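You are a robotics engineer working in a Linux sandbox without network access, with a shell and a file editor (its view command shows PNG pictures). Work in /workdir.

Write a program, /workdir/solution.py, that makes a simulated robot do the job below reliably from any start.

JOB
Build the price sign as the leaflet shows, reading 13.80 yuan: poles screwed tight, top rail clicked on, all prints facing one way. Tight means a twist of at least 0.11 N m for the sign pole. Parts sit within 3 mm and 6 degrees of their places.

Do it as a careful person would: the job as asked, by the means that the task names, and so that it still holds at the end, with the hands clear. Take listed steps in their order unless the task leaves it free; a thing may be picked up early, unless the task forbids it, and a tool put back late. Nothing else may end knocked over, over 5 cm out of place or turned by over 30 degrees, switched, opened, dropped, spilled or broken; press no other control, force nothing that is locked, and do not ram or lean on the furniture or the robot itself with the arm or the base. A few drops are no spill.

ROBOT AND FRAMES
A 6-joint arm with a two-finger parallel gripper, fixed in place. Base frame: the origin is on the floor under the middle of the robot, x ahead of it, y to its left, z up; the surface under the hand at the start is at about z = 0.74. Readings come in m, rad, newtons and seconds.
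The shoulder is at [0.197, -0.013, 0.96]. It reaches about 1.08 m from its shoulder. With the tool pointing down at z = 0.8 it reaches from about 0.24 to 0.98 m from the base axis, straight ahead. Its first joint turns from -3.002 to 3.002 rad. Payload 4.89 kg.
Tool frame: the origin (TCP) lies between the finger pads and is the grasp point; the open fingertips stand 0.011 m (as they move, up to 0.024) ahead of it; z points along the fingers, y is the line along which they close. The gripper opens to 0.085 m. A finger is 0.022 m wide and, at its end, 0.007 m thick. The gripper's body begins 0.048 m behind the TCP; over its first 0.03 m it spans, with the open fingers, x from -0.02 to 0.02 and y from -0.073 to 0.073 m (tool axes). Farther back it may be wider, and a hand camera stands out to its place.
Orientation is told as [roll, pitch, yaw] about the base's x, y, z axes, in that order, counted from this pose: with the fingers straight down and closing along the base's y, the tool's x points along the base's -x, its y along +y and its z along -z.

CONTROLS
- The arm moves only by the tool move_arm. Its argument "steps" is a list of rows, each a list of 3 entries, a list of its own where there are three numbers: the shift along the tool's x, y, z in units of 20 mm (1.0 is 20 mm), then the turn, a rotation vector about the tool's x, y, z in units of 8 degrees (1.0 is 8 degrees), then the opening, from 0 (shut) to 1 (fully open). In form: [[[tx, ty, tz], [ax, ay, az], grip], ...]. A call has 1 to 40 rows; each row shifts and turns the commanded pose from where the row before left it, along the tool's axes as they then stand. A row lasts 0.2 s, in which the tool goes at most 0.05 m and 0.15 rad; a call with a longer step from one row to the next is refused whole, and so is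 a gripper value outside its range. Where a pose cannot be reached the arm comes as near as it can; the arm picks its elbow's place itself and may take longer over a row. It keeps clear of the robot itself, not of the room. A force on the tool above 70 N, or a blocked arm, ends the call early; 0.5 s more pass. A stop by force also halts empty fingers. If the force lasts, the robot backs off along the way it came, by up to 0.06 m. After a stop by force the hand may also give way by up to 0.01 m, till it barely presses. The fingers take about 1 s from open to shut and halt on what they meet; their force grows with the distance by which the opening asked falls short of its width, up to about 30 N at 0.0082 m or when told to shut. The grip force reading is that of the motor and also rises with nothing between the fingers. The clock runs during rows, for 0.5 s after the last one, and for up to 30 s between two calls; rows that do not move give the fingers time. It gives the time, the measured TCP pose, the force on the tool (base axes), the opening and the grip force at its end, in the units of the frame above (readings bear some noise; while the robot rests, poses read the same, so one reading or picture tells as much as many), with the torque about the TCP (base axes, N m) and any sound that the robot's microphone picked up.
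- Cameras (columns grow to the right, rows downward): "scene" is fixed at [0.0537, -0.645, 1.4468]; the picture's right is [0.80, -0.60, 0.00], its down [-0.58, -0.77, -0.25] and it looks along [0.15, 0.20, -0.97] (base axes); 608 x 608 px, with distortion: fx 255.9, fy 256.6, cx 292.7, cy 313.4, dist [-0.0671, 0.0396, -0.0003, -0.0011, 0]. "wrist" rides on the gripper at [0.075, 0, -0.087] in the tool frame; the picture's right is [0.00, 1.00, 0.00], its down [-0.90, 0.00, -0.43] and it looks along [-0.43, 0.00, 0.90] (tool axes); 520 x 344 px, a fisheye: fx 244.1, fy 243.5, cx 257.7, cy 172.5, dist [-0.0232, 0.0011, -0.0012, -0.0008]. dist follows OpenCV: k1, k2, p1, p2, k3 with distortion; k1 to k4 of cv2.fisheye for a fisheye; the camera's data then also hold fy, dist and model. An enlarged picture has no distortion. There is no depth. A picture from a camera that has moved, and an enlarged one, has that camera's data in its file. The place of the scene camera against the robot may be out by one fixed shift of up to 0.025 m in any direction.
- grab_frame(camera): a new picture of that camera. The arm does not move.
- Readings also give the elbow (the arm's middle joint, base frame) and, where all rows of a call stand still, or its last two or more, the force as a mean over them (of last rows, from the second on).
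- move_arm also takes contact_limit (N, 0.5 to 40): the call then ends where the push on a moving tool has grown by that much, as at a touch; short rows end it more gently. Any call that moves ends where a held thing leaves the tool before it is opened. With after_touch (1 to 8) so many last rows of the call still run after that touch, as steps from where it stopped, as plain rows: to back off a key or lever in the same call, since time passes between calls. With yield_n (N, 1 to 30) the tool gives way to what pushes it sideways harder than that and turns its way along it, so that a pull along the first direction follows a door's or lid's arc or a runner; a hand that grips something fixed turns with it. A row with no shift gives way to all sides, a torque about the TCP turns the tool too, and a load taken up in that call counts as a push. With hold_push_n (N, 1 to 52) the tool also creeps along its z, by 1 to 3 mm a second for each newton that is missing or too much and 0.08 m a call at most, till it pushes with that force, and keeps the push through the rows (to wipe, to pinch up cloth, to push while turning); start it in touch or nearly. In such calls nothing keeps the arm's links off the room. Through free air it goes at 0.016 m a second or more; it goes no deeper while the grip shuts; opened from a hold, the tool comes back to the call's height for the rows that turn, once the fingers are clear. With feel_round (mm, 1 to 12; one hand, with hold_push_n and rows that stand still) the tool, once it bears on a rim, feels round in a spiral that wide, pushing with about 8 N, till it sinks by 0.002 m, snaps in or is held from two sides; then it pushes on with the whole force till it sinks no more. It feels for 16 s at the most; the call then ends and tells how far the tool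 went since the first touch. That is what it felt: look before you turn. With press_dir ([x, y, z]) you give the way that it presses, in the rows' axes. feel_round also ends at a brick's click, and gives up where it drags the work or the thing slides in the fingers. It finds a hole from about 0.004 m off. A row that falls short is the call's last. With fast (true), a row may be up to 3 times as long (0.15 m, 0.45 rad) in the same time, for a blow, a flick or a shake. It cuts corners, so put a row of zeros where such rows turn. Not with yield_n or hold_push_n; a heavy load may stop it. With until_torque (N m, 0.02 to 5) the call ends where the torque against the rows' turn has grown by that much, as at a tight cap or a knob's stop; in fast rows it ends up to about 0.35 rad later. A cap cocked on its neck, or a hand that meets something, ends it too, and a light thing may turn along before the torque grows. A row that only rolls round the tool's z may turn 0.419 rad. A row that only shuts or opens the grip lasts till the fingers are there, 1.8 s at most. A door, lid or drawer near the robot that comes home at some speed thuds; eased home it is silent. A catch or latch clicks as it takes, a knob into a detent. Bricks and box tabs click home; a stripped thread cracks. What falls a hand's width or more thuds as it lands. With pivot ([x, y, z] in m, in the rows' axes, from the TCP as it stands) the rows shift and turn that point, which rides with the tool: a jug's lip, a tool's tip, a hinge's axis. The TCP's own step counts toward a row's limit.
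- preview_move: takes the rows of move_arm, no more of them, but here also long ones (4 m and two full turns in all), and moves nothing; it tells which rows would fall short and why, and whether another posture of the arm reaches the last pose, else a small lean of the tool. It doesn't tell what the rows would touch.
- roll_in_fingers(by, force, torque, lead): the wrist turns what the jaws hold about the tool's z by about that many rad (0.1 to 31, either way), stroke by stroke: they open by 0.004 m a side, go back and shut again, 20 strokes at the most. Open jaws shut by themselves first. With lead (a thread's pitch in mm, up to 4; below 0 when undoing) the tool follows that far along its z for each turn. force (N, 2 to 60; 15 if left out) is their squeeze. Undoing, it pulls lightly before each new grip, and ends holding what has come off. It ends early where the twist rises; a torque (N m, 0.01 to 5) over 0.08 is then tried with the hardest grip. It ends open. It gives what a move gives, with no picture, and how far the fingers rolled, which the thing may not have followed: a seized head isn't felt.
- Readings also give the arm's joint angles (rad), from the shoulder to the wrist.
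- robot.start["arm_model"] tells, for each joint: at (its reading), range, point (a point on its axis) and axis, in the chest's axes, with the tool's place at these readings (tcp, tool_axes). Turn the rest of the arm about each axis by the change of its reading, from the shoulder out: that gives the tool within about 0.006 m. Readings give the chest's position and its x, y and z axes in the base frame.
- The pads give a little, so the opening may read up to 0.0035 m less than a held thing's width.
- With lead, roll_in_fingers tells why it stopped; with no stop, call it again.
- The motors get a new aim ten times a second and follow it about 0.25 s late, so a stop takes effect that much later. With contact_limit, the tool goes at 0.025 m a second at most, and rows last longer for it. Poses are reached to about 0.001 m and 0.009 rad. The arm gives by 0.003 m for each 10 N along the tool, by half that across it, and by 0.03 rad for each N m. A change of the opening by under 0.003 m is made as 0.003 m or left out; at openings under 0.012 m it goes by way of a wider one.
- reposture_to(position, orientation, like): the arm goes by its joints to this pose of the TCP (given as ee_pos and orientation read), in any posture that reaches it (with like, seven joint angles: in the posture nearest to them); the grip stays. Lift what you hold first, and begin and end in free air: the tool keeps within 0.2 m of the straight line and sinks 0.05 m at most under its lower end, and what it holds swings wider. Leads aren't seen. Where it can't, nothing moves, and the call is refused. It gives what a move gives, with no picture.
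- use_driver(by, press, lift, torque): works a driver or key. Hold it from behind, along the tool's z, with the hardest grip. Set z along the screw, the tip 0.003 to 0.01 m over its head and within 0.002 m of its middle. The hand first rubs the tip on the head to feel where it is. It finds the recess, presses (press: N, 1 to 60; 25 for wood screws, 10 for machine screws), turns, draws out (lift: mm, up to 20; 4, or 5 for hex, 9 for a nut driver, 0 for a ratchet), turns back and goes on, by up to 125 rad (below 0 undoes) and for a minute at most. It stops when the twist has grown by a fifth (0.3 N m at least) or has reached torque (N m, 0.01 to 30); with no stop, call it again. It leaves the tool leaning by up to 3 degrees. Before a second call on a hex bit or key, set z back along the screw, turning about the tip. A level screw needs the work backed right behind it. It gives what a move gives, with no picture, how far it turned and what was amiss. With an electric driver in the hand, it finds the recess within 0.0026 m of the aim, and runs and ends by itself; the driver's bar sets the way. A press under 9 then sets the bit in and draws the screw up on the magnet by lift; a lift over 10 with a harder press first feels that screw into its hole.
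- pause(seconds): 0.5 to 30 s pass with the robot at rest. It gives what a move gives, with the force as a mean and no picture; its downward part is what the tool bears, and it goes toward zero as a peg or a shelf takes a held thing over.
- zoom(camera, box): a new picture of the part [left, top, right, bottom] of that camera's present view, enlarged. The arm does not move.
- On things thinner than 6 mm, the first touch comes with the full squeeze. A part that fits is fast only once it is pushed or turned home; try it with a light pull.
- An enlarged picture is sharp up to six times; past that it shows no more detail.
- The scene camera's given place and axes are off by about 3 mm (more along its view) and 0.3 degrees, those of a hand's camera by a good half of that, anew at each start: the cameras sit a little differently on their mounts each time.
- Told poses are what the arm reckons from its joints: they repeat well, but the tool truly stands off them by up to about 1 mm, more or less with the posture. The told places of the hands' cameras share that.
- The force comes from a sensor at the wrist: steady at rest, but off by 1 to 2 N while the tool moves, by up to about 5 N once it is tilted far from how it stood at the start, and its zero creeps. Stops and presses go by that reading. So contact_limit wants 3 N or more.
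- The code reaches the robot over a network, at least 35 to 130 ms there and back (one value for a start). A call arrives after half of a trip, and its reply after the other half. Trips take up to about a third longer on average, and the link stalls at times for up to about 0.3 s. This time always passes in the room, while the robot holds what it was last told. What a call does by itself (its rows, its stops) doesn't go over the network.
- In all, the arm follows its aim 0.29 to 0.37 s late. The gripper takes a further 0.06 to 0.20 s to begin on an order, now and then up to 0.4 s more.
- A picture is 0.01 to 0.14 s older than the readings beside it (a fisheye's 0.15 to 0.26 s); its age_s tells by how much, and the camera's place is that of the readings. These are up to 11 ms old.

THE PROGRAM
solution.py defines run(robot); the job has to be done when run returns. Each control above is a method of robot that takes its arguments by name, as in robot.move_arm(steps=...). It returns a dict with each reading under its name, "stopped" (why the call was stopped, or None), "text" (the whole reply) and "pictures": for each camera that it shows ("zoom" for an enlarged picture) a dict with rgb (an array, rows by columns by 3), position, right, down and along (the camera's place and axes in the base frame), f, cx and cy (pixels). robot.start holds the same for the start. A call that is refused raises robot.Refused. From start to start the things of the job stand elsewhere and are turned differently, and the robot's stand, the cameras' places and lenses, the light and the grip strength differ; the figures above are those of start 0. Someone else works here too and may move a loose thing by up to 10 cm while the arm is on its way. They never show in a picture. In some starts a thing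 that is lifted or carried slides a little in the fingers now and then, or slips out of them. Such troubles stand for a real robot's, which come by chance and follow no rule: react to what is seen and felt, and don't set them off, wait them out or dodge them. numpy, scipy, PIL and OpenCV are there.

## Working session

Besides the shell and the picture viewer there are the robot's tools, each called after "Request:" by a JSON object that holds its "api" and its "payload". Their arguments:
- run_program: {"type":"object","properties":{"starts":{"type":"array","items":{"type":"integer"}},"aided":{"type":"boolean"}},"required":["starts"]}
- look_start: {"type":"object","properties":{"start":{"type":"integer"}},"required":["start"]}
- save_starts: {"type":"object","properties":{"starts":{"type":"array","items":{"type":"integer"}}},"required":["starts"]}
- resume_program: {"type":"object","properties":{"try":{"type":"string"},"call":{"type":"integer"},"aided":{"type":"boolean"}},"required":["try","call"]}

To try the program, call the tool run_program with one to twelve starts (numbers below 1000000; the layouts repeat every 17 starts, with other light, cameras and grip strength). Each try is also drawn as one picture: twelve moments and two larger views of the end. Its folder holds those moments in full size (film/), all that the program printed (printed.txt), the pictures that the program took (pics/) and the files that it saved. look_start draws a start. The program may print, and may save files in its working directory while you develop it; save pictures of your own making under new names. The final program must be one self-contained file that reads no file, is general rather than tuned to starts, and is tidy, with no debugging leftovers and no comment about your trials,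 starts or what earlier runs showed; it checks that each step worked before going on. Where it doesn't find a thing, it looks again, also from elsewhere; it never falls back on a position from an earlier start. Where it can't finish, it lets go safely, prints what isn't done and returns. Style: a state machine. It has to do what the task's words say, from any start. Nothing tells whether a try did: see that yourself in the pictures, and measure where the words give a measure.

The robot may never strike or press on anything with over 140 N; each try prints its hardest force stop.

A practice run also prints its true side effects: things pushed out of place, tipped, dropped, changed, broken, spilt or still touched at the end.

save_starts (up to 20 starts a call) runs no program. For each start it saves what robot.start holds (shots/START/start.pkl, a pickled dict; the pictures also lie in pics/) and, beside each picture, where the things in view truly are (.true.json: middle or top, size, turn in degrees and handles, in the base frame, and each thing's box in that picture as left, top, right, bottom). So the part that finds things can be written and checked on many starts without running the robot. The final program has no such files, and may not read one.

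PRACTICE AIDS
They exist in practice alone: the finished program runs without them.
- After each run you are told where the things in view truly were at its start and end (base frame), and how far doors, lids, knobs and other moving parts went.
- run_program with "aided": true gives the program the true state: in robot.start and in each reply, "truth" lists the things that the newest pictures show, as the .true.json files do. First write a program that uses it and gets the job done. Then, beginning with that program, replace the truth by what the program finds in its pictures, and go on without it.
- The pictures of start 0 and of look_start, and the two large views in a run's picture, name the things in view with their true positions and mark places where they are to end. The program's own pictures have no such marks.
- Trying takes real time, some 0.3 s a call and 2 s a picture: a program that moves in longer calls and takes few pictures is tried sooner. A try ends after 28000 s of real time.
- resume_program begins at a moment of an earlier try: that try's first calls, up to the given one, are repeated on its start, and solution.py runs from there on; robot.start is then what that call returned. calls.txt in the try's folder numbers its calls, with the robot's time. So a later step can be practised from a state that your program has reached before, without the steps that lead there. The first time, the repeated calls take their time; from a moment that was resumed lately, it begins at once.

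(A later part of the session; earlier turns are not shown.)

```bash
cd /workdir; cat src/d_vision.py src/e_world.py
```

```text
# ---------------------------------------------------------------- pictures

def rise(x, a, b):
    return np.clip((x - a) / (b - a), 0, 1)


def chroma(rgb):
    """Red and blue against green, as logarithms."""
    log = np.log(rgb + 6.0)
    return log[..., 0] - log[..., 1], log[..., 2] - log[..., 1]


def fill(mask, shape, pixels):
    """Paint a shape into a mask, given the pixels of its hull points."""
    for piece in np.split(np.round(pixels * 8).astype(np.int32), shape.hulls[1]):
        piece = piece[piece[:, 0] > -7e4]
        if len(piece) > 2:
            cv2.fillConvexPoly(mask, cv2.convexHull(piece), 1, cv2.LINE_4, 3)
    return mask


class Camera:
    """What has been learnt about the camera: the correction to its told pose and the table's tint."""

    def __init__(self):
        self.fix = np.eye(4)
        self.tint = np.zeros(2)


class View:
    """One picture with its geometry. hand is the gripper as it stood, for what it hides."""

    def __init__(self, picture, camera):
        self.camera = camera
        self.tool, self.gap, self.hand, self.load = None, None, [], []
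        self.rgb = picture["rgb"]
        self.smooth = cv2.GaussianBlur(self.rgb.astype(np.float32), (0, 0), 0.8)
        u, _, vt = np.linalg.svd(np.column_stack([picture[k] for k in ("right", "down", "along")]))
        self.told = pose(u @ vt, picture["position"])
        self.focal = np.array([picture["f"], picture.get("fy", picture["f"])])
        self.centre = np.array([picture["cx"], picture["cy"]])
        self.fisheye = picture["dist"] if picture.get("model") == "fisheye" else None
        self.size = np.array(self.rgb.shape[1::-1])

    @property
    def pose(self):
        return self.told @ self.camera.fix

    def project(self, pts):
        return self.pixels(apply(inv(self.pose), pts))

    def pixels(self, c):
        """Pixels of points given in the camera's own axes; far outside for what it cannot see."""
        xy = c[..., :2] / np.maximum(c[..., 2:], 1e-6)
        r = np.linalg.norm(xy, axis=-1, keepdims=True) + 1e-9
        if self.fisheye is not None:
            a, k = np.arctan(r), self.fisheye
            xy = xy * a * (1 + k[0] * a ** 2 + k[1] * a ** 4 + k[2] * a ** 6 + k[3] * a ** 8) / r
        return np.where((c[..., 2:] > 1e-3) & (r < 1.75), xy * self.focal + self.centre, -1e4)

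    def within(self, uv, rim=0):
        return np.all((uv >= rim) & (uv <= self.size - 1 - rim), -1)

    def colours(self, uv):
        uv = np.ascontiguousarray(uv, np.float32)
        return cv2.remap(self.smooth, uv, None, cv2.INTER_LINEAR, borderMode=cv2.BORDER_REPLICATE)

    def cover(self, things, grow=2):
        """The pixels that these things and the hand take up."""
        mask = np.zeros(self.size[::-1], np.uint8)
        for thing in list(things) + self.hand + self.load:
            fill(mask, thing.shape, self.project(apply(thing.T, thing.shape.hulls[0])))
        return cv2.dilate(mask, np.ones((2 * grow + 1,) * 2, np.uint8))

    def brightness(self):
        """How bright the table is in this picture."""
        rgb = self.smooth[::4, ::4]
        bare = self.likeness(rgb, "table") > 0.8
        return float(np.percentile(rgb[..., 1][bare], 60) if bare.mean() > 0.02 else np.median(rgb[..., 1]))

    def bareness(self, rgb):
        """How much these pixels look like the table outside deep shadow."""
        return self.likeness(rgb, "table") * rise(rgb[..., 1] / self.brightness, 0.3, 0.55)

    def likeness(self, rgb, colour):
        """How much these pixels look like a colour, from 0 to 1, judged against the table's tint."""
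        red, blue = chroma(rgb)
        red, blue = red - self.camera.tint[0], blue - self.camera.tint[1]
        if colour == "red":
            return rise(red + 0.5 * blue, 0.45, 0.8)
        if colour == "orange":
            return rise(red, 0.52, 0.68) * rise(-blue - 0.6 * red, 0.0, 0.25)
        if colour == "yellow":
            return rise(-blue - 2.2 * red, 0.1, 0.4) * rise(-blue, 0.4, 0.7)
        if colour == "wood":
            return rise(-blue, 0.3, 0.42) * rise(-blue - 2.2 * red, 0.4, 0.1) * rise(red, 0.68, 0.52)
        if colour == "table":
            return rise(np.hypot(red, blue), 0.11, 0.05)
        return rise(red - blue, 0.06, 0.16) * rise(red, 0.36, 0.26) * rise(-blue, 0.5, 0.38)


class Thing:
    """A shape at a pose."""

    def __init__(self, shape, T):
        self.shape, self.T = shape, T

    def cast(self, eye, rays):
        R = self.T[:3, :3]
        return self.shape.cast((eye - self.T[:3, 3]) @ R, rays @ R)

    @property
    def middle(self):
        return apply(self.T, self.shape.middle)


class Edges:
    """The edges of a thing that a view should show, and the search for them in the picture."""

    OUTLINE, CREASE, RIM = range(3)

    def __init__(self, thing, view, others=()):
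        self.view, self.colour = view, thing.shape.colour
        eye = view.pose[:3, 3]
        sharp, p, t, rim = thing.shape.edges(apply(inv(thing.T), eye))
        w, t = apply(thing.T, sharp), t @ thing.T[:3, :3].T
        dist = np.linalg.norm(w - eye, axis=1)
        ray = (w - eye) / dist[:, None]
        side = np.cross(t, ray)
        size = np.linalg.norm(side, axis=1)
        keep = view.within(view.project(w), 4) & (size > 0.2)
        keep[keep] = thing.cast(eye, ray[keep])[0] > dist[keep] - 2.0 * MM
        p, w, rim, dist, ray, side = (a[keep] for a in (p, w, rim, dist, ray, side / np.maximum(size, 1e-9)[:, None]))
        n = len(p)
        aside = (w + side * (0.8 * MM * np.array([1, -1]))[:, None, None]).reshape(-1, 3) - eye
        aside /= np.linalg.norm(aside, axis=1, keepdims=True)
        depth, normal = thing.cast(eye, aside)
        depth, normal = depth.reshape(2, n), normal.reshape(2, n, 3)
        hit = np.isfinite(depth)
        outline = hit[0] != hit[1]
        jump = np.abs(np.diff(np.where(hit, depth, 0), axis=0))[0] > 6 * MM
        crease = hit[0] & hit[1] & (jump | (np.sum(normal[0] * normal[1], 1) < 0.6))
        side = side * np.where(hit[0] & ~hit[1], -1.0, 1.0)[:, None]
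        keep = outline | crease | rim
        near = w + side * 1.5 * MM - eye
        near /= np.linalg.norm(near, axis=1, keepdims=True)
        for other in list(others) + view.hand + view.load:
            to = other.middle - eye
            if n and np.linalg.norm(to - ray * (ray @ to)[:, None], axis=1).min() < other.shape.radius + 3 * MM:
                behind = other.cast(eye, near)[0]
                keep &= (behind > dist - 0.5 * MM) & (other.cast(eye, ray)[0] > dist - 0.5 * MM)
                if other.shape.colour == self.colour != "grey":
                    keep &= ~(outline & np.isfinite(behind))
        self.local, self.side = p[keep], side[keep]
        self.kind = np.where(rim, self.RIM, np.where(outline, self.OUTLINE, self.CREASE))[keep]

    def search(self, T, reach, creases):
        """Find each edge within reach (m). Gives local points, found pixels, pixel normals, weights, kinds."""
        view = self.view
        use = np.ones(len(self.kind), bool) if creases else self.kind == self.OUTLINE
        if not use.any():
            return np.zeros((0, 3)), np.zeros((0, 2)), np.zeros((0, 2)), np.zeros(0), np.zeros(0, int)
        p, kind = self.local[use], self.kind[use]
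        w = apply(T, p)
        uv = view.project(w)
        ray = w - view.pose[:3, 3]
        tangent = view.project(w + 0.1 * MM * np.cross(ray / np.linalg.norm(ray, axis=1, keepdims=True),
                                                       self.side[use])) - uv
        tangent /= np.maximum(np.linalg.norm(tangent, axis=1, keepdims=True), 1e-9)
        normal = tangent[:, ::-1] * (1, -1)
        out = np.sum((view.project(w + MM * self.side[use]) - uv) * normal, 1)
        normal *= np.where(out < 0, -1, 1)[:, None]
        scale = float(np.median(np.abs(out))) / MM
        span = max(2.0, reach * scale)
        pad = int(np.clip(0.7 * MM * scale, 2, 4))
        half = int(span) + pad + 2
        s = np.arange(-half, half + 1)
        line = uv[:, None] + s[None, :, None] * normal[:, None]
        wide = float(np.clip(0.6 * MM * scale, 0.7, 3))
        rgb = sum(view.colours(line + k * wide * tangent[:, None]) for k in (-1, 0, 1)) / 3
        slope = np.zeros(rgb.shape[:2])
        slope[:, 1:-1] = np.linalg.norm(rgb[:, 2:] - rgb[:, :-2], axis=2)
        contrast = slope / (np.linalg.norm(rgb, axis=2) + 30)
        grey = self.colour == "grey"
        like = 1 - view.bareness(rgb) if grey else view.likeness(rgb, self.colour)
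        inner, outer = np.roll(like, pad, 1), np.roll(like, -pad, 1)
        border = np.clip(1.6 * (inner - outer), 0.4 if grey else 0, 1)
        sure = np.clip(contrast / 0.06, 0, 1) * np.where((kind == self.OUTLINE)[:, None], border,
                                                         1.0 if grey else np.maximum(inner, outer))
        sure *= 0.75 + 0.25 * slope / (slope.max(1, keepdims=True) + 1e-6)
        peak = (slope >= np.roll(slope, 1, 1)) & (slope > np.roll(slope, -1, 1)) & (np.abs(s) <= span)
        score = sure * peak * view.within(line) * np.exp(-0.6 * (s / span) ** 2)
        k = np.clip(score.argmax(1), 1, len(s) - 2)
        i = np.arange(len(p))
        a, b, c = slope[i, k - 1], slope[i, k], slope[i, k + 1]
        offset = s[k] + np.clip(0.5 * (a - c) / np.minimum(a - 2 * b + c, -1e-6), -0.5, 0.5)
        weight = np.where(score[i, k] > 0.2, sure[i, k], 0) * np.where(kind == self.CREASE, 0.3, 1.0)
        return p, uv + offset[:, None] * normal, normal, weight, kind


class PadEdges(Edges):
    """The edges of the two finger pads, in tool axes."""

    def __init__(self, view):
        self.view, self.colour = view, "grey"
        g, tip = view.gap / 2 / MM, finger_tip(view.gap) / MM
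        w, back, thick, skin, r = 11, tip - 37.4, 6.5, 1.5, 5.25
        eye = apply(inv(view.tool), view.pose[:3, 3]) / MM
        out = unit([tip - r - eye[2], 0, eye[0] - w + r]) * r + (w - r, 0, tip - r)
        lines = [((-w, g, back + 2), (-w, g, tip - r - 2), (0, -1, 0), 10, self.OUTLINE),
                 ((r + 1 - w, g, tip), (w - r - 1, g, tip), (0, -1, 1), 6, self.OUTLINE),
                 ((out[0], g + 1, out[2]), (out[0], g + thick - 1, out[2]), (1, 0, 1), 8, self.OUTLINE),
                 ((w, g + thick, tip - 11), (w, g + thick, tip - r - 1), (0, 1, 0), 4, self.OUTLINE),
                 ((-w, g + 0.6, back), (-w, g + skin - 0.6, back), (-1, 0, -1), 5, self.OUTLINE),
                 ((w, g + skin + 1, back), (w, g + thick - 1, back), (1, 0, -1), 8, self.CREASE),
                 ((w, g + skin, back + 2), (w, g + skin, tip - r - 2), (0, 1, 0), 12, self.CREASE),
                 ((w, g + thick, back + 2), (w, g + thick, tip - 16), (0, 1, 0), 8, self.CREASE)]
        rows = [(p * flip * MM, unit(np.subtract(b, a)) * flip, np.multiply(n, flip), kind)
                for flip in ((1, 1, 1), (1, -1, 1)) for a, b, n, count, kind in lines
                for p in np.linspace(a, b, count)]
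        self.local, along, outward, self.kind = map(np.array, zip(*rows))
        side = np.cross(along, self.local - eye * MM)
        side *= (np.sign(np.sum(side * outward, 1)) / np.linalg.norm(side, axis=1))[:, None]
        self.side = side @ view.tool[:3, :3].T


def calibrate(views):
    """Correct the camera's told pose from pictures of the fingers. Gives the share of their outline that fits."""
    camera, prior = views[0].camera, np.diag(np.repeat((1.7 * MM, 0.003), 3) ** -2)
    for reach in np.array((5, 5, 3, 2, 1.2, 0.7, 0.5, 0.5)) * MM:
        matches = [PadEdges(v).search(v.tool, reach, reach < MM) for v in views]
        for _ in range(4):
            H, g, good = prior, -prior @ untwist(camera.fix), []
            for view, match in zip(views, matches):
                r, _, J, scale = residuals(view, view.tool, match)
                w = edge_weights(r, scale, np.sqrt(match[3]), reach) * (4 if reach < MM else 1)
                H, g = H + (J.T * w) @ J, g + (J.T * w) @ r
                good += list(((match[3] > 0) & (np.abs(r) < 0.3 * MM))[match[4] == Edges.OUTLINE])
            camera.fix = camera.fix @ twist(np.linalg.solve(H, g))
    return float(np.mean(good))


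def residuals(view, T, match):
    """Misfit of matched edges in m, with its derivatives for a twist of the thing and one of the camera."""
    p, found, normal = match[:3]
    to_cam = inv(view.pose) @ T
    c = apply(to_cam, p)
    uv = view.pixels(c)
    grad = np.stack([np.sum((view.pixels(c + 1e-5 * e) - uv) * normal, 1) / 1e-5 for e in np.eye(3)], 1)
    scale = np.maximum(np.linalg.norm(grad, axis=1), 1e-6)
    grad /= scale[:, None]
    local = grad @ to_cam[:3, :3]
    return (np.sum((found - uv) * normal, 1) / scale, np.hstack([local, np.cross(p, local)]),
            -np.hstack([grad, np.cross(c, grad)]), scale)


def twist(x):
    return pose(turn(x[3:]), x[:3])


def untwist(T):
    return np.concatenate([T[:3, 3], turn_vector(T[:3, :3])])


class Fit:
    """The pose at which a shape's edges agree best with some views, and how well they do.

    give is the expected error of the guess, as three shifts and three turns in the axes of the pose about.
    """

    def __init__(self, shape, guess, views, give, about=None, others=(), reach=6 * MM):
        self.shape, self.T, self.views, self.guess = shape, guess, views, guess
        frame = np.eye(4) if about is None else inv(about) @ guess
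        R, p = frame[:3, :3], frame[:3, 3]
        change = np.block([[R, np.cross(p, R.T).T], [np.zeros((3, 3)), R]])
        self.prior = change.T @ np.diag(np.array(give, float) ** -2) @ change
        reaches = [reach]
        while reaches[-1] > 1.0 * MM:
            reaches.append(max(0.9 * MM, reaches[-1] * 0.55))
        for reach in [reaches[0]] + reaches + [reaches[-1]]:
            thing = Thing(shape, self.T)
            self.matches = [Edges(thing, v, others).search(self.T, reach, reach < 2 * MM) for v in views]
            for _ in range(4):
                self._improve(reach)
        outline, agree, creases = [], [], []
        for view, match in zip(views, self.matches):
            r, _, _, scale = residuals(view, self.T, match)
            near = (match[3] > 0) & (np.abs(r) < 0.45 * MM + 0.8 / scale)
            outline.append(np.sum(match[4] == Edges.OUTLINE))
            agree.append(np.sum(near[match[4] == Edges.OUTLINE]))
            creases += list(near[match[4] != Edges.OUTLINE])
        self.count, self.expected = int(sum(agree)), int(sum(outline))
        self.share = self.count / max(self.expected, 1)
        self.shares = [a / max(n, 1) for a, n in zip(agree, outline)]
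        self.merit = self.share + 0.5 * sum(creases) / max(len(creases), 1)

    def _improve(self, reach):
        H, g = self.prior, -self.prior @ untwist(inv(self.guess) @ self.T)
        for view, match in zip(self.views, self.matches):
            r, J, _, scale = residuals(view, self.T, match)
            w = edge_weights(r, scale, match[3], reach)
            H, g = H + (J.T * w) @ J, g + (J.T * w) @ r
        self.T = self.T @ twist(np.linalg.solve(H, g))


def edge_weights(r, scale, weight, reach):
    noise = 0.25 * MM + 0.5 / scale
    return weight / noise ** 2 / (1 + (r / (0.25 * reach + 0.3 / scale)) ** 2) ** 2


# ---------------------------------------------------------------- what stands where, and paths round it

def box_distance(pts, lo, hi):
    """Least distance from the points to the boxes; below zero inside."""
    d = np.maximum(lo[None] - pts[:, None], pts[:, None] - hi[None])
    return float((np.sqrt(np.sum(np.maximum(d, 0) ** 2, 2)) + np.minimum(d.max(2), 0)).min())


def segment_distance(pts, a, b):
    s = np.clip((pts - a) @ (b - a) / ((b - a) @ (b - a)), 0, 1)
    return float(np.linalg.norm(pts - a - s[:, None] * (b - a), axis=1).min())


def hidden(eye, pts, things):
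    """Which of the points the things hide from an eye."""
    rays = pts - eye
    dist = np.linalg.norm(rays, axis=1)
    rays /= dist[:, None]
    hit = np.zeros(len(pts), bool)
    for thing in things:
        to = thing.middle - eye
        if np.linalg.norm(to - rays * (rays @ to)[:, None], axis=1).min() < thing.shape.radius:
            hit |= thing.cast(eye, rays)[0] < dist - 4 * MM
    return hit


class Obstacles:
    """A snapshot of the things, the table and the walls, for asking how much room the arm has."""

    FAR = 0.04

    def __init__(self, kin, things, walls):
        self.kin, self.things, self.walls = kin, things, walls
        pts = np.vstack([apply(t.T, t.shape.skin) for t in things] + [np.zeros((1, 3))])
        self.pts, self.tree = pts, cKDTree(pts)

    def near(self, centre, radius):
        return self.pts[self.tree.query_ball_point(centre, radius + self.FAR)]

    def bounds(self, pts, radius=0.0, table=True):
        room = pts[:, 2].min() - TABLE if table else self.FAR + radius
        for normal, offset in self.walls:
            room = min(room, offset - (pts @ normal).max())
        return room - radius

    def blocks(self, T, lo, hi, table=True):
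        """Room round boxes that stand at a pose."""
        room = min(self.FAR, self.bounds(apply(T, box_corners(lo, hi)), table=table))
        a, b = lo.min(0), hi.max(0)
        pts = apply(inv(T), self.near(apply(T, (a + b) / 2), np.linalg.norm(b - a) / 2))
        pts = pts[np.all((pts > a - room) & (pts < b + room), 1)] if room > 0 else pts[:0]
        return min(room, box_distance(pts, lo, hi)) if len(pts) else room

    def arm(self, q):
        """Room round the links and the camera."""
        elbow, first, second, third, T = self.kin.chain(q)
        z, link, left = T[:3, 2], unit(third - second), unit(second - first)
        room = self.blocks(T, *HAND_CAMERA)
        for a, b, r in ((third + 0.1 * z, third - 0.02 * z, 0.042), (third, second - 0.025 * link, 0.043),
                        (second, first - 0.025 * left, 0.045), (first, elbow, 0.046)):
            room = min(room, self.bounds(np.array([a, b]), r))
            pts = self.near((a + b) / 2, np.linalg.norm(b - a) / 2 + r)
            if len(pts):
                room = min(room, segment_distance(pts, a, b) - r)
        return room

    def hand(self, T, gap):
        return self.blocks(T, *hand_shape(round(gap / MM)).blocks)

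    def room(self, q, gap, load=None):
        """Room round arm, hand and load; load is a thing whose pose is given in tool axes."""
        T = self.kin.tool(q)
        room = min(self.arm(q), self.hand(T, gap))
        return room if load is None else min(room, self.blocks(T @ load.T, *load.shape.blocks))

    def posture(self, T, slack=0.0):
        """Joint angles for a pose that the arm takes with ease, else None."""
        q = self.kin.joints(T)
        if q is None or q[2] < 0.3 + 2 * slack or not 0.4 + slack < q[4] < 2.52 - slack:
            return None
        if np.any(q < self.kin.limits[:, 0] + 0.06 + slack) or np.any(q > self.kin.limits[:, 1] - 0.06 - slack):
            return None
        return q if q[2] < 2.7 and -0.2 < q[3] < 4.4 else None

    def straight(self, A, B, slack=0.0):
        """Postures along a straight move, or None if the arm cannot follow it."""
        d, a = apart(A, B)
        n = int(max(d / 0.03, a / 0.25)) + 1
        qs = [self.posture(between(A, B, i / n), slack) for i in range(n + 1)]
        if any(q is None for q in qs) or np.abs(np.diff(qs, axis=0)).max() > 0.8:
            return None
        return qs

    def routes(self, start, goal, gap, load=None):
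        """Lists of postures from start to goal, between which the joints may turn evenly without meeting anything."""
        ends = [self.room(q, gap, load) for q in (start, goal)]
        tools = [self.kin.tool(q) for q in (start, goal)]

        def raised(k, up, back):
            T = tools[k]
            inward = -unit((T[:3, 3] - self.kin.origin) * (1, 1, 0))
            q = self.posture(shifted(T, up * EZ + back * inward))
            return q if q is not None and abs(q[5] - (start, goal)[k][5]) < 1.5 else None

        def clear(a, b, margin):
            d, angle = apart(self.kin.tool(a), self.kin.tool(b))
            n = int(max(d / 0.02, np.abs(b - a).max() / 0.12)) + 1
            for i in sorted(range(1, n + 1), key=lambda i: -(i & -i)):
                q = a + (b - a) * i / n
                T = self.kin.tool(q)
                need = margin
                for k in (0, 1):
                    d, angle = apart(T, tools[k])
                    need = min(need, ends[k] - MM + 0.2 * (d + 0.1 * angle))
                if self.room(q, gap, load) < need:
                    return False
            return True

        lifts = [(0, 0), (0.04, 0), (0.04, 0.04), (0.09, 0), (0.09, 0.06), (0.04, -0.12), (0.15, 0.05), (0.15, 0.14),
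                 (0.09, -0.22), (0.22, 0.12), (0.22, 0.25), (0.3, 0.3)]
        for margin in (0.03, 0.012):
            if clear(start, goal, margin):
                yield [goal]
            ways = [[], []]
            for k, q in enumerate((start, goal)):
                for up, back in lifts:
                    via = q if up == 0 else raised(k, up, back)
                    if via is not None and (up == 0 or clear(q, via, margin)):
                        ways[k].append((up + abs(back), via))
            for (m, a), (n, b) in sorted(itertools.product(*ways), key=lambda w: w[0][0] + w[1][0]):
                if m + n > 0 and clear(a, b, margin):
                    yield [a, b, goal]
```

```bash
cd /workdir; cat src/f_arm.py src/g_eyes.py src/h_table.py src/h_zsearch.py
```

```text
# ---------------------------------------------------------------- the arm

class Trouble(Exception):
    """A step did not go as planned."""


class Arm:
    """The robot's moves, given as tool poses in the base frame. load is the held thing, posed in tool axes."""

    WIDEST = 0.085

    def __init__(self, robot):
        self.robot = robot
        self.kin = Kinematics(robot.start)
        self.reading = robot.start
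        self.aim = self.pose
        self.opening = min(self.WIDEST, self.gap)
        self.settled = True
        self.load = None

    @property
    def pose(self):
        R = Rotation.from_euler("xyz", self.reading["orientation"]).as_matrix() @ DOWN
        return pose(R, self.reading["ee_pos"])

    @property
    def joints(self):
        q = self.kin.joints(self.aim)
        return np.array(self.reading["joint angles"])[[0, 1, 3, 4, 5, 6]] if q is None else q

    @property
    def gap(self):
        return self.reading["finger_gap"]

    @property
    def force(self):
        return np.array(self.reading["ft_force"])

    def _heed(self, reading):
        self.reading, self.settled = reading, False
        if "left the tool" in (reading["stopped"] or ""):
            self.aim = self.pose
            raise Trouble("the part slipped out of the fingers")

    def _rows(self, path):
        steps = [inv(A) @ B for A, B in zip([self.aim] + path, path)]
        return [[(step[:3, 3] / 0.02).tolist(), (turn_vector(step[:3, :3]) / (8 * DEG)).tolist(),
                 self.opening / self.WIDEST] for step in steps]

    def blocked(self, postures):
        """For each leg of a way through postures, whether the robot itself is in the way: (anywhere, at its end)."""
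        qs, n = [self.joints] + list(postures), min(20, 39 // len(postures))
        path = [self.kin.tool(a + (b - a) * (i + 1) / n) for a, b in zip(qs, qs[1:]) for i in range(n)]
        try:
            text = self.robot.preview_move(steps=self._rows(path))["text"]
        except self.robot.Refused:
            return [(True, False)] * len(postures)
        short = [int(row) - 1 for row in re.findall(r"\d+", text.split("(")[0])]
        return [(any(row // n == leg for row in short), (leg + 1) * n - 1 in short) for leg in range(len(postures))]

    def follow(self, path, **options):
        """Go through the poses, one row each. False if the arm was stopped or fell short."""
        for first in range(0, len(path), 40):
            piece = path[first:first + 40]
            rows, self.aim = self._rows(piece), piece[-1]
            self._heed(self.robot.move_arm(steps=rows, **options))
            if self.reading["stopped"] or "out of reach" in self.reading["text"] or apart(self.aim, self.pose)[0] > 0.012:
                self.aim = self.pose
                return False
        return True

    def line(self, T, step=0.02, **options):
        A, (d, a) = self.aim, apart(self.aim, T)
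        n = int(max(d / step, a / 0.1)) + 1
        if self.follow([between(A, T, (i + 1) / n) for i in range(n)], **options):
            return True
        if "on the row's line" in self.reading["text"]:
            self.aim = between(A, T, (self.pose - A)[:3, 3] @ (T - A)[:3, 3] / d ** 2)
        return False

    def move(self, T, step=0.02):
        """A straight move that must get through."""
        if not self.line(T, step):
            raise Trouble("the arm was stopped on its way")

    def travel(self, postures):
        """Go through postures, turning the joints evenly and easing in and out."""
        qs = [self.joints] + list(postures)
        fine = [qs[0]] + [a + (b - a) * i / 30 for a, b in zip(qs, qs[1:]) for i in range(1, 31)]
        tools = [self.kin.tool(q) for q in fine]
        steps = [apart(A, B) for A, B in zip(tools, tools[1:])]
        speed = 1.0 if self.load is None else 0.7
        length = np.cumsum([0] + [max(d / 0.042, a / 0.13) / speed + 1e-9 for d, a in steps])
        n = int(length[-1]) + 4
        pace = np.minimum(1, np.minimum(np.arange(1, n + 1), np.arange(n, 0, -1)) / 3)
        marks = np.cumsum(pace) / pace.sum() * length[-1]
        path = np.column_stack([np.interp(marks, length, column) for column in np.array(fine).T])
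        if not self.follow([self.kin.tool(q) for q in path]):
            raise Trouble("the arm was stopped on its way")

    def grip(self, opening):
        self.opening = float(np.clip(opening, 0, self.WIDEST))
        self.follow([self.aim] * 2)

    def press(self, force, rows=5, **options):
        """Push straight down with a force."""
        self.follow([self.aim] * rows, hold_push_n=force, press_dir=(-self.aim[2, :3]).tolist(), **options)
        self.aim = self.pose

    def screw(self, torque):
        """Screw in what stands between the fingers. True once the twist has risen to the torque."""
        self._heed(self.robot.roll_in_fingers(by=25, force=15, torque=torque, lead=1.25))
        self.aim, self.opening = self.pose, self.gap
        return "rose to the torque" in self.reading["text"]

    def settle(self):
        if not self.settled:
            self._heed(self.robot.pause(seconds=0.5))
            self.settled = True


# ---------------------------------------------------------------- looking

class Eyes:
    """The wrist camera, and the choice of places from which it looks."""

    def __init__(self, arm):
        self.arm, self.robot = arm, arm.robot
        self.camera = Camera()
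        self.lens = View(self.robot.start["pictures"]["wrist"], self.camera)
        self.mounts = []
        self.mount = inv(arm.pose) @ self.lens.told

    def _view(self, picture):
        view = View(picture, self.camera)
        if len(self.mounts) < 8:
            self.mounts.append(inv(self.arm.pose) @ view.told)
            self.mount = between(self.mount, self.mounts[-1], 1 / len(self.mounts))
        view.tool, view.gap = view.told @ inv(self.mount), self.arm.gap
        self.arm.aim = between(self.arm.aim, view.tool, 0.6)
        view.hand = [Thing(hand_shape(round(view.gap / MM)), view.tool)]
        if self.arm.load is not None:
            view.load = [Thing(self.arm.load.shape, view.tool @ self.arm.load.T)]
        return view

    def wide(self):
        self.arm.settle()
        return self._view(self.robot.grab_frame(camera="wrist")["pictures"]["wrist"])

    def close(self, pts, margin=0.01):
        """An enlarged picture of the space round some points."""
        self.arm.settle()
        pts = (np.atleast_2d(pts)[:, None] + margin * np.vstack([np.eye(3), -np.eye(3)])).reshape(-1, 3)
        c = apply(inv(self.arm.pose @ self.mount), pts)
        c[:, 2] = np.maximum(c[:, 2], 0.6 * np.linalg.norm(c[:, :2], axis=1))
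        uv = np.clip(self.lens.pixels(c), 0, self.lens.size)
        lo = np.minimum(np.floor(uv.min(0)), self.lens.size - 20)
        hi = np.maximum(np.ceil(uv.max(0)), lo + 20)
        return self._view(self.robot.zoom(camera="wrist", box=[int(v) for v in (*lo, *hi)])["pictures"]["zoom"])

    def stances(self, obstacles, pts, distance, lean, unlike=(), but=None, side=None):
        """Postures from which the wrist camera sees the points, best first.

        lean is the wanted angle from the vertical and side, if given, the wanted heading from the points.
        """
        centre = (pts.min(0) + pts.max(0)) / 2
        now = self.arm.joints
        sight = pose(turn(EY * -14 * DEG), self.mount[:3, 3])
        found = []
        for tilt, count in ((0, 1), (18, 6), (33, 10), (47, 12), (60, 12)):
            for az in np.arange(count) * 2 * math.pi / count:
                out = level(az) * math.sin(tilt * DEG) + EZ * math.cos(tilt * DEG)
                cost = abs(tilt * DEG - lean) * 4
                if side is not None:
                    cost += 3 * abs(wrap(az - side)) if tilt else 6
                for view in unlike:
                    cost += 5 * math.exp(-np.linalg.norm(unit(view.pose[:3, 3] - centre) - out) / 0.35)
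                for spin in np.arange(8) * math.pi / 4:
                    T = pose(axes(-out, level(az + spin)), centre + out * distance) @ inv(sight)
                    q = obstacles.posture(T, 0.1)
                    if q is not None:
                        same = sum(math.exp(-apart(T, view.tool)[1] / 0.7) for view in unlike)
                        found.append((cost + 2 * same + 0.45 * np.abs(q - now) @ (2, 1, 1, 1, 1, 0.6), out, q))
        heap = [(cost, i, False) for i, (cost, _, _) in enumerate(found)]
        heapq.heapify(heap)
        while heap:
            cost, i, checked = heapq.heappop(heap)
            _, out, q = found[i]
            if checked:
                yield q
            elif obstacles.room(q, self.arm.gap, self.arm.load) > 0.03:
                screens = [thing for thing in obstacles.things if thing is not but]
                heapq.heappush(heap, (cost + 12 * hidden(centre + out * distance, pts, screens).mean(), i, True))


class Table:
    """The table top as some views show it: its outline, its bare places, and the walls that may stand round it."""

    CELL, HALF = 0.006, 1.5

    def __init__(self, views, inside):
        g = np.arange(-self.HALF, self.HALF, self.CELL)
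        grid = np.stack(np.broadcast_arrays(g, g[:, None], TABLE), -1)
        layers = []
        for view in views:
            uv = view.project(grid).astype(np.float32)
            layers.append((view.colours(uv), cv2.remap(1 - view.cover([], 6), uv, None, cv2.INTER_NEAREST) > 0))
        red, blue = np.hstack([chroma(rgb[known]) for rgb, known in layers])
        counts = cv2.GaussianBlur(np.histogram2d(red, blue, 160, [[-0.8, 0.8]] * 2)[0], (0, 0), 1.5)
        peaks = np.argwhere((counts == cv2.dilate(counts, np.ones((9, 9)))) & (counts > 0.25 * counts.max()))
        views[0].camera.tint = peaks[peaks[:, 1].argmax()] * 0.01 - 0.795
        bare = np.max([views[0].likeness(cv2.blur(rgb, (3, 3)), "table") * known for rgb, known in layers], 0)
        self.bare = cv2.morphologyEx((bare > 0.5).astype(np.uint8), cv2.MORPH_OPEN, np.ones((5, 5), np.uint8))
        _, labels, stats, _ = cv2.connectedComponentsWithStats(cv2.dilate(self.bare, np.ones((9, 9), np.uint8)))
        self.bare[labels != 1 + stats[1:, cv2.CC_STAT_AREA].argmax()] = 0
        (x, y), size, angle = cv2.minAreaRect(cv2.findNonZero(self.bare))
        self.T = flat(x * self.CELL - self.HALF, y * self.CELL - self.HALF, TABLE, angle * DEG)
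        self.half = np.array(size) * self.CELL / 2
        sides = [(s * self.T[:3, k], self.half[k]) for k in (0, 1) for s in (-1, 1)]
        sides = [(normal, normal @ self.T[:3, 3] + half) for normal, half in sides]
        self.walls = [(normal, offset) for normal, offset in sides if (inside @ normal).max() < offset - 0.12]

    def depth(self, pts):
        """How far inside the table's edges points lie."""
        return (self.half - np.abs(apply(inv(self.T), pts)[..., :2])).min(-1)

    def backs(self, view):
        """The pixels of a view behind which the table lies."""
        mask = np.zeros(view.size[::-1], np.uint8)
        s = np.linspace(-1, 1, 60)
        uv = view.project(apply(self.T, np.stack(np.broadcast_arrays(s * (self.half[0] - 0.012),
                                                                     s[:, None] * (self.half[1] - 0.012), 0.0), -1)))
        for quad in np.stack([uv[1:, 1:], uv[1:, :-1], uv[:-1, :-1], uv[:-1, 1:]], 2).reshape(-1, 4, 2):
            if quad.min() > -9e3:
                cv2.fillConvexPoly(mask, np.round(quad).astype(np.int32), 1)
        return mask

    def lattice(self, pitch):
        """Points spread evenly over the top, row by row and to and fro."""
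        nx, ny = np.ceil(2 * self.half / pitch).astype(int)
        cells = [(i if j % 2 else nx - 1 - i, j) for j in range(ny) for i in range(nx)]
        xy = ((np.array(cells) + 0.5) / (nx, ny) * 2 - 1) * self.half
        return apply(self.T, np.insert(xy, 2, 0, axis=1))


# ---------------------------------------------------------------- searching

class Evidence:
    """How much each pixel of some views speaks for (up to 1) or against (down to -1) a thing of one colour."""

    def __init__(self, views, colour, others, table):
        self.views, self.maps, self.known = views, [], []
        for view in views:
            bare = view.bareness(view.smooth)
            like = 1 - bare if colour == "paper" else view.likeness(view.smooth, colour)
            if colour in ("grey", "paper", "wood"):
                like = cv2.morphologyEx(like * table.backs(view), cv2.MORPH_OPEN, np.ones((5, 5), np.uint8))
            alike = [o for o in others if colour in (o.shape.colour, "paper")]
            explained = view.cover(alike, 3) | view.cover([o for o in others if o.shape is LEAFLET], 9)
            for base in (o for o in alike if o.shape is BASE):
                top = view.cover([base], 0) > view.cover([], 0)
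                if top.any():
                    explained[top & (view.smooth[..., 1] > 1.5 * np.median(view.smooth[top, 1]))] = 0
            known = (1 - view.cover([], 3)).astype(np.float32)
            against = bare + 0.25 * (1 - like) * (1 - bare) * table.backs(view)
            self.maps.append(cv2.blur(known * (like * (1 - explained) - against), (3, 3)).astype(np.float32))
            self.known.append(known)

    def at(self, pts):
        """The mean evidence at points, over the views that show them."""
        total, count = 0, 0.3
        for view, evidence, known in zip(self.views, self.maps, self.known):
            uv = view.project(pts.reshape(len(pts), -1, 3)).astype(np.float32)
            total = total + cv2.remap(evidence, uv, None, cv2.INTER_LINEAR)
            count = count + cv2.remap(known, uv, None, cv2.INTER_LINEAR)
        return (total / count).reshape(pts.shape[:-1])

    def overlap(self, shape, T):
        """The evidence within a shape's silhouettes, and their size, both as areas."""
        pts, total, area = apply(T, shape.hulls[0]), 0.0, 1e-9
        for view, evidence, known in zip(self.views, self.maps, self.known):
            uv = view.project(pts)
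            seen = uv[uv[:, 0] > -9e3]
            if len(seen):
                lo, hi = (np.clip(a, 0, view.size).astype(int) for a in (seen.min(0), seen.max(0) + 2))
                if np.all(hi > lo):
                    mask = fill(np.zeros((hi - lo)[::-1], np.uint8), shape, uv - lo) > 0
                    pixel = np.sum((pts.mean(0) - view.pose[:3, 3]) ** 2) / view.focal[0] ** 2
                    total += pixel * evidence[lo[1]:hi[1], lo[0]:hi[0]][mask].sum()
                    area += pixel * known[lo[1]:hi[1], lo[0]:hi[0]][mask].sum()
        return total, area

    def polish(self, shape, T, loose):
        """Shift and turn a pose while its overlap grows; a loose thing may also rise and lean."""
        best = self.overlap(shape, T)[0]
        for step in np.array((1, 0.5, 0.25)) * max(4 * MM, shape.radius / 15):
            for _ in range(8):
                before = best
                for k, sign in itertools.product(range(6) if loose else (0, 1, 5), (1, -1)):
                    x = sign * step * np.eye(6)[k] / np.repeat((1, shape.radius), 3)
                    about = pose(None, apply(T, shape.middle))
                    trial = about @ twist(x) @ inv(about) @ T
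                    score = self.overlap(shape, trial)[0]
                    if score > best and (not loose or apply(trial, shape.hulls[0])[:, 2].min() > TABLE - 3 * MM):
                        best, T = score, trial
                if best == before:
                    break
        return T

    def search(self, shape, lo, hi, loose=False):
        """Likely poses of a shape between two corners, best first, each with the share of it that the evidence fills."""
        cell = max(4 * MM, shape.radius / 25)
        rim = int(2 * shape.radius / cell) + 2
        lo, hi = np.array([lo[0], lo[1], TABLE]), np.array([hi[0], hi[1], TABLE + min(2 * shape.radius, 0.27)])
        hi[2] = TABLE + 0.2 if loose else min(hi[2], TABLE + shape.high[2] + cell)
        volume = self.at(np.stack(np.meshgrid(*map(np.arange, lo, hi, [cell] * 3), indexing="ij"), -1))
        seeds = np.argwhere(volume > 0.25)
        volume = np.pad(volume, rim, constant_values=-0.3)
        strides = np.array(volume.strides) // volume.itemsize
        pts = shape.skin[np.random.default_rng(0).permutation(len(shape.skin))[:90]]
        anchor = pts[np.linalg.norm(pts - shape.middle, axis=1).argmin()]
        found = []
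        for R in attitudes(shape, loose):
            height = -((shape.hulls[0] - anchor) @ R[2]).min()
            rise_by = seeds[:, 2] * cell - height
            at = seeds[(rise_by >= -cell / 2) & (loose | (rise_by < cell / 2))]
            if len(at):
                offsets = np.round((pts - anchor) @ R.T / cell).astype(int) @ strides
                scores = volume.ravel()[((at + rim) @ strides)[:, None] + offsets].mean(1) - 0.002 * at[:, 2]
                for _ in range(2):
                    k = scores.argmax()
                    p = lo + at[k] * cell
                    p[2] = max(p[2], TABLE + height) if loose else TABLE + height
                    found.append((scores[k], pose(R, p - R @ anchor)))
                    scores[np.linalg.norm(at - at[k], axis=1) * cell < shape.radius] = -1
        found = [T for score, T in sorted(found, key=lambda f: -f[0])[:150] if score > 0]
        found = distinct(shape, sorted(found, key=lambda T: -self.overlap(shape, T)[0]), 8)
        found = sorted((self.polish(shape, T, loose) for T in found), key=lambda T: -self.overlap(shape, T)[0])
        return [(T, np.divide(*self.overlap(shape, T))) for T in distinct(shape, found, 5)]


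def attitudes(shape, loose):
    """The ways in which a shape may stand, lie or, if loose, lean."""
    rolls, pitches = {POLE: (90, 0), FRAME: (0, 85, -85), RAIL: (0, 90, -90)}.get(shape, (0,)), (0,)
    if shape in (TILE, CARD, STAR):
        rolls = (0, 90)
    if loose:
        rolls = (0, 25, 50, 70, 90, 110) if shape is POLE else (0, 30, -30, 60, -60, 90, -90)
        pitches = (0, 25, -25, 55, -55, 90, -90) if shape in (TILE, STAR) else (0,) if shape is POLE else (0, 10, -10)
    count = 60 if shape.radius > 0.07 else 24
    return [turn(EZ * k * 2 * math.pi / count) @ turn(EX * roll * DEG) @ turn(EY * pitch * DEG)
            for roll in rolls for pitch in pitches for k in range(1 if shape is POLE and roll == 0 else count)]


def distinct(shape, poses, most):
    """The first few poses that differ from each other in more than their symmetry."""
    kept = []
    for T in poses:
        if len(kept) < most and all(misplaced(shape, U, T)[0] > 0.25 * shape.radius or
                                    misplaced(shape, U, T)[1] > 20 * DEG for U in kept):
            kept.append(T)
    return kept


def lookalikes(shape, T):
    """The poses at which a shape has the same outline as at T."""
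    turns = {TILE: (EX, EY, EZ), CARD: (EX, EY, EZ), STAR: (EZ,), BASE: (EZ,), STAND: (EZ,)}.get(shape, ())
    return [T] + [T @ pose(None, shape.middle) @ pose(turn(axis * math.pi)) @ pose(None, -shape.middle) for axis in turns]


def misplaced(shape, A, B):
    """Distance and angle between two poses of a shape, as far as its outline shows them."""
    distance = float(np.linalg.norm(apply(A, shape.middle) - apply(B, shape.middle)))
    if shape is POLE:
        return distance, math.acos(min(1.0, max(-1.0, A[:3, 2] @ B[:3, 2])))
    return distance, min(apart(A, T)[1] for T in lookalikes(shape, B))
```

```bash
cd /workdir; cat src/i_scene.py src/j_grasps.py src/k_hand.py
```

```text
# ---------------------------------------------------------------- the things on the table

class Part(Thing):
    """A named thing; on is the part that carries it, if any."""

    def __init__(self, name, shape, T, on=None):
        super().__init__(shape, T)
        self.name, self.on = name, on

    @property
    def corners(self):
        return apply(self.T, self.shape.corners)


def spread(shift, tilt, spin, height=None):
    """Expected errors of a pose, in mm and degrees, for axes whose z is up."""
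    return [shift * MM, shift * MM, (shift if height is None else height) * MM, tilt * DEG, tilt * DEG, spin * DEG]


class Scene:
    """Where everything stands, kept up to date by looking."""

    def __init__(self, arm):
        self.arm, self.eyes = arm, Eyes(arm)
        self.parts, self.table = [], None

    def named(self, name):
        return next((part for part in self.parts if part.name == name), None)

    def others(self, *but):
        return [part for part in self.parts if part not in but]

    def obstacles(self, *but):
        return Obstacles(self.arm.kin, self.others(*but), self.table.walls)

    def shift(self, part, T):
        """Note a part's new pose; what it carries goes along."""
        for other in self.parts:
            if other.on is part:
                self.shift(other, T @ inv(part.T) @ other.T)
        part.T = T

    def go(self, postures, obstacles=None):
        """Go to the first of the postures to which there is a clear way. False if there is none."""
        arm, obstacles = self.arm, obstacles or self.obstacles()
        for q in itertools.islice(postures, 12):
            for way in itertools.islice(obstacles.routes(arm.joints, q, max(arm.gap, arm.opening), arm.load), 25):
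                legs = arm.blocked(way)
                if not any(leg[0] for leg in legs):
                    arm.travel(way)
                    return True
                if legs[-1][1]:
                    break
        return False

    def look(self, part, lean, unlike=(), side=None, margin=0.02):
        """A close picture of a part from a new place."""
        obstacles = self.obstacles()
        for extra in (0, 0.1, 0.25):
            distance = 0.17 + 0.9 * part.shape.radius + extra + margin
            if self.go(self.eyes.stances(obstacles, part.corners, distance, lean * DEG, unlike, part, side), obstacles):
                return self.eyes.close(part.corners, margin)
        raise Trouble(f"the {part.name} cannot be looked at")

    def fit(self, part, views, give, reach=6 * MM, guess=None):
        T = part.T if guess is None else guess
        about = pose(None, apply(T, part.shape.middle))
        return Fit(part.shape, T, views, give, about, self.others(part), reach)

    def measure(self, part):
        """Look at a part from two sides. True, with its pose made exact, if it is near where it was believed."""
        views = [self.look(part, 20)]
        views.append(self.look(part, 45, views))
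        fit = self.fit(part, views, spread(4, 0.2 if part.shape in (BASE, STAND) else 2, 4, 1.5))
        print("measure", part.name, np.round(fit.shares, 2), fit.count, untwist(inv(part.T) @ fit.T) * 1000)
        if not trusted(fit):
            return False
        self.shift(part, fit.T)
        return True

    def locate(self, part):
        if not self.measure(part):
            raise Trouble(f"the {part.name} was not found")


def trusted(fit):
    return fit.share > (0.45 if fit.shape.colour == "grey" else 0.55) and fit.count >= 15


# ---------------------------------------------------------------- where to take hold

class Grasp:
    """A way to hold a shape: the TCP's pose in the shape's axes. Rough grasps only serve to move it elsewhere."""

    def __init__(self, G, width, cost, rough):
        self.G, self.width, self.cost, self.rough = G, width, cost, rough


def grasp_fan(tip, closing, ahead, width, tilts, cost=0.0, rough=False):
    """Grasps with the fingertips at a point (mm), the fingers leaning from ahead about the closing line."""
    for tilt, side in itertools.product(tilts, (1, -1)):
        z = turn(closing * tilt * DEG) @ ahead
        G = pose(axes(z, side * closing), np.multiply(tip, MM) - z * finger_tip(width * MM))
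        yield Grasp(G, width * MM, cost + 0.02 * abs(tilt - tilts[0]), rough)


@functools.lru_cache(maxsize=None)
def grasps_of(shape):
    leans, slants = (0, 15, -15, 30, -30, 45, -45), (45, 35, 55, 25, 65)
    fans = []
    if shape is POLE:
        fans += [grasp_fan((0, 0, 38), EY, -EZ, 21.6, (0,))]
        fans += [grasp_fan((-3, 0, z), EY, -EZ, 21.6, (50, 60, 40, 70, 30), 1 + abs(z - 42) / 10) 
                 for z in (42, 32, 52, 62)]
        fans += [grasp_fan((-5, 0, z), EY, EX * -1, 21.6, (0, 20, -20, 40, -40), 3 + abs(z - 36) / 30, True)
                 for z in (36, 24, 48, 12, 60, 4, 68)]
    elif shape is FRAME:
        fans += [grasp_fan((-5.1, 6.55, 30), EY, -EZ, 4.1, leans)]
        fans += [grasp_fan((x, 0.6, 30), EY, -EZ, 16, leans, abs(x) / 25) for x in (20.5, -25.6)]
        fans += [grasp_fan((x, 0.6, 30), EY, -EZ, 16, leans, 3, True) for x in (-66.6, 66.6)]
        for x in (-115, 115):
            fans += [grasp_fan((x, 0, 50), EY, -EZ, 15.8, leans + (60, -60), 5, True)]
            fans += [grasp_fan((x, -2 * s, 67), EX, -EZ, 13.9, np.multiply(slants, -s), 6, True) for s in (-1, 1)]
    elif shape is TILE:
        fans += [grasp_fan((0, 0, 43), EY, -EZ, 8, leans[:3]), grasp_fan((0, 0, 46), EY, -EZ, 8, leans)]
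        fans += [grasp_fan((0, 0, 34), EX, -EZ, 36, (60, -60, 50, -50, 70, -70, 30, -30, 0), 3, True)]
    elif shape is RAIL:
        fans += [grasp_fan((0, 0, 12), EY, -EZ, 12.2, (0,))]
        fans += [grasp_fan((x, 0, 3), EY, -EZ, 22, leans, 2 + abs(x) / 40, True) for x in (0, -50, 50, -100)]
        fans += [grasp_fan((92, -3 * s, 22), EX, -EZ, 18, np.multiply(slants, -s), 3, True) for s in (-1, 1)]
    elif shape is CARD:
        fans += [grasp_fan((0, 0, 36), EY, -EZ, 4, leans)]
    elif shape is STAR:
        fans += [grasp_fan((0, 0, 52), EY, -EZ, 4, leans)]

    def clears_the_part(grasp):
        pts = apply(inv(grasp.G), shape.skin)
        blocks = hand_shape(round(grasp.width / MM) + 5).blocks
        return all(box_distance(pts + back * EZ, *blocks) > 0.5 * MM and
                   box_distance(pts + back * EZ, *HAND_CAMERA) > 4 * MM for back in (0, 0.01, 0.025))

    return [g for g in itertools.chain(*fans) if clears_the_part(g)]


def twins(shape, T):
    """The poses at which a shape stands exactly as it does at T."""
    if shape is POLE and abs(T[2, 2]) < 0.7:
        lying = pose(axes(T[:3, 2], np.cross(T[:3, 2], EZ)), T[:3, 3])
        return [lying @ flat(0, 0, 0, roll * DEG) for roll in (0, 15, -15, 30, -30)]
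    count = {POLE: 16, STAR: 2, BASE: 2}.get(shape, 1)
    return [T @ flat(0, 0, 0, k * 2 * math.pi / count) for k in range(count)]


class Hold:
    """A grasp at one pose of the part, with the opening that has room there and what speaks against it."""

    BACK = 0.045

    def __init__(self, obstacles, grasp, T, lift):
        self.grasp, self.T, self.cost = grasp, T, None
        tool = T @ grasp.G
        before = shifted(tool, -self.BACK * tool[:3, 2])
        q = obstacles.posture(tool)
        if q is None or tool[2, 2] > -0.25:
            return
        ways = obstacles.straight(before, tool), obstacles.straight(tool, shifted(tool, lift * EZ))
        if None in ways:
            return
        links = min(obstacles.arm(q) for q in (ways[0][0], q, ways[1][-1]))
        if links < 6 * MM or obstacles.hand(tool, grasp.width) < 0.4 * MM:
            return
        for play in (9, 5, 2.5):
            self.opening = min(Arm.WIDEST, grasp.width + 2 * play * MM)
            room = min(obstacles.hand(between(tool, before, s), self.opening) for s in (0, 0.2, 0.5, 1))
            if room > (2 if play > 5 else 1) * MM:
                qs = np.array(ways[0] + ways[1])
                slack = min(qs[:, 2].min() - 0.3, (obstacles.kin.limits[5, 1] - np.abs(qs[:, 5])).min())
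                self.cost = (1.5 * (1 + tool[2, 2]) + (9 - play) / 4 + rise(room, 4 * MM, 0) + rise(links, 0.025, 0)
                             + rise(slack, 0.4, 0) + 0.1 * abs(q[5]) + 0.5 * abs(q[4] - math.pi / 2))
                return


def holds(obstacles, grasps, poses, lift):
    """For each grasp that can be had at one of the poses, the best hold."""
    best = {}
    for grasp, T in itertools.product(grasps, poses):
        hold = Hold(obstacles, grasp, T, lift)
        if hold.cost is not None and (grasp not in best or hold.cost < best[grasp].cost):
            best[grasp] = hold
    return best


def best_pair(here, there):
    """The cost and the two holds of the best grasp that serves at both places, or None."""
    pairs = [(g.cost + here[g].cost + there[g].cost, here[g], there[g]) for g in here if g in there]
    return min(pairs, key=lambda pair: pair[0], default=None)


# ---------------------------------------------------------------- taking and placing

class Hand:
    """Picks parts up and puts them in place, under the eye of the wrist camera."""

    def __init__(self, scene):
        self.scene, self.arm, self.eyes = scene, scene.arm, scene.eyes
        self.part, self.grasp = None, None

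    def come_to(self, T, obstacles):
        q = obstacles.posture(T)
        if q is None or not self.scene.go([q], obstacles):
            raise Trouble("there is no clear way to where the hand should go")

    def take(self, part, hold, lift):
        """Go to the part, look once more, grip it and lift it."""
        arm, grasp = self.arm, hold.grasp
        part.T = hold.T
        tool = part.T @ grasp.G
        arm.grip(hold.opening)
        self.come_to(shifted(tool, -Hold.BACK * tool[:3, 2]), self.scene.obstacles())
        view = self.eyes.close(part.corners, 0.012)
        fit = self.scene.fit(part, [view], spread(1.0, 0.5, 0.7, 0.5), 4 * MM)
        print("before grip", part.name, np.round(fit.shares, 2), fit.count, untwist(inv(part.T) @ fit.T) * 1000,
              "aim", untwist(inv(arm.aim) @ view.tool) * 1000)
        if not trusted(fit):
            raise Trouble(f"the {part.name} is no longer where it was")
        self.scene.shift(part, fit.T)
        tool = part.T @ grasp.G
        arm.move(shifted(tool, -0.03 * tool[:3, 2]))
        if not arm.line(tool, 0.005, contact_limit=7) and apart(arm.aim, tool)[0] > 2.5 * MM:
            raise Trouble(f"the fingers met something on the way to the {part.name}")
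        arm.grip(0)
        if not -4 * MM < arm.gap - grasp.width < 3 * MM:
            raise Trouble(f"the fingers did not close on the {part.name}")
        self.part, self.grasp = part, grasp
        self.scene.parts.remove(part)
        arm.load, part.on = Thing(part.shape, inv(arm.aim) @ part.T), None
        arm.move(shifted(arm.aim, lift * EZ), 0.008)

    def inspect(self, more=()):
        """See how the part sits in the fingers; more is a set of points to be had in the same picture."""
        arm, load = self.arm, self.arm.load
        view = self.eyes.close(np.vstack([apply(arm.aim @ load.T, load.shape.corners), *more]), 0.008)
        view.load = []
        pads = view.tool @ pose(p=(0, 0, 0.012))
        give = (1.0 * MM, 0.4 * MM, 1.0 * MM, 0.5 * DEG, 2 * DEG, 0.5 * DEG)
        fit = Fit(load.shape, view.tool @ load.T, [view], give, pads, self.scene.parts, 4 * MM)
        print("in hand", np.round(fit.shares, 2), fit.count, untwist(inv(view.tool) @ fit.T @ inv(load.T)) * 1000,
              "aim", untwist(inv(arm.aim) @ view.tool) * 1000)
        if not trusted(fit):
            raise Trouble(f"the {self.part.name} is not in the fingers as it should be")
        load.T = inv(view.tool) @ fit.T
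        view.load = [Thing(load.shape, fit.T)]
        return view

    def tool_for(self, T, up=0.0):
        return shifted(T, up * EZ) @ inv(self.arm.load.T)

    def peek(self, receiver, goal, up):
        """The tool pose near the hover from which the camera sees most of the receiver round the goal."""
        arm, obstacles, hover = self.arm, self.scene.obstacles(), self.tool_for(goal, up)
        pts = apply(receiver.T, receiver.shape.samples[0])
        pts = pts[np.linalg.norm(pts - goal[:3, 3], axis=1) < max(0.05, self.part.shape.radius)]
        best = (-np.inf, hover)
        for r, a in [(0, 0)] + list(itertools.product((0.03, 0.055), np.arange(8) * math.pi / 4)):
            tool = shifted(hover, r * level(a + heading(hover[:3, 1])))
            way = obstacles.straight(hover, tool)
            if way and (r == 0 or min(obstacles.room(q, arm.gap, arm.load) for q in way) > 3 * MM):
                eye = tool @ self.eyes.mount
                screens = [Thing(hand_shape(round(arm.gap / MM)), tool), Thing(arm.load.shape, tool @ arm.load.T), receiver]
                seen = ~hidden(eye[:3, 3], pts, screens) & self.eyes.lens.within(self.eyes.lens.pixels(apply(inv(eye), pts)))
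                best = max(best, (math.sqrt(seen.mean()) - 2 * r, tool), key=lambda b: b[0])
        return best[1], pts

    def line_up(self, receiver, place, up):
        """Hold the part over its place, a little aside if it would hide it, and see both in one picture."""
        tool, pts = self.peek(receiver, receiver.T @ place, up)
        self.arm.move(tool)
        view = self.inspect([pts])
        fit = self.scene.fit(receiver, [view], spread(1.0, 0.3, 0.5, 0.5), 4 * MM)
        print("receiver", np.round(fit.shares, 2), fit.count, untwist(inv(receiver.T) @ fit.T) * 1000)
        if trusted(fit):
            self.scene.shift(receiver, fit.T)
        elif fit.share < 0.3 and fit.expected > 25:
            raise Trouble(f"the {receiver.name} is no longer where it was")

    def height(self, goal):
        return float((self.arm.pose @ self.arm.load.T)[2, 3] - goal[2, 3])

    def lower(self, goal):
        self.arm.line(self.tool_for(goal, -2.5 * MM), 0.002, contact_limit=4)
        print("lowered to", self.height(goal) * 1000, self.arm.force)
        return self.height(goal)

    def seat(self, receiver, place, entry, rest):
        """Lower the held part into its place, which it enters entry above it, till it is within rest of it."""
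        arm = self.arm
        self.come_to(self.tool_for(receiver.T @ place, entry + 0.025), self.scene.obstacles())
        for _ in range(3):
            self.line_up(receiver, place, entry + 0.008)
            goal = receiver.T @ place
            arm.move(self.tool_for(goal, entry + 0.004))
            if self.lower(goal) < rest:
                return
            arm.press(8, feel_round=3)
            print("felt", self.height(goal) * 1000, untwist(inv(goal) @ arm.pose @ arm.load.T) * 1000)
            if self.height(goal) < rest:
                return
            arm.move(shifted(arm.aim, (entry + 0.006 - self.height(goal)) * EZ), 0.005)
        raise Trouble(f"the {self.part.name} does not go into its place")

    def put_down(self, goal):
        self.come_to(self.tool_for(goal, 0.04), self.scene.obstacles())
        self.arm.move(self.tool_for(goal, 0.008))
        self.inspect()
        self.arm.move(self.tool_for(goal, 0.005))
        if self.lower(goal) > 4 * MM:
            raise Trouble(f"the {self.part.name} met something above the table")

    def let_go(self, opening):
        """Open the fingers and draw them back."""
        arm, part = self.arm, self.part
        part.T = arm.aim @ arm.load.T
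        self.scene.parts.append(part)
        self.part = arm.load = None
        arm.grip(opening)
        arm.move(shifted(arm.aim, -Hold.BACK * arm.aim[:3, 2]), 0.01)
```

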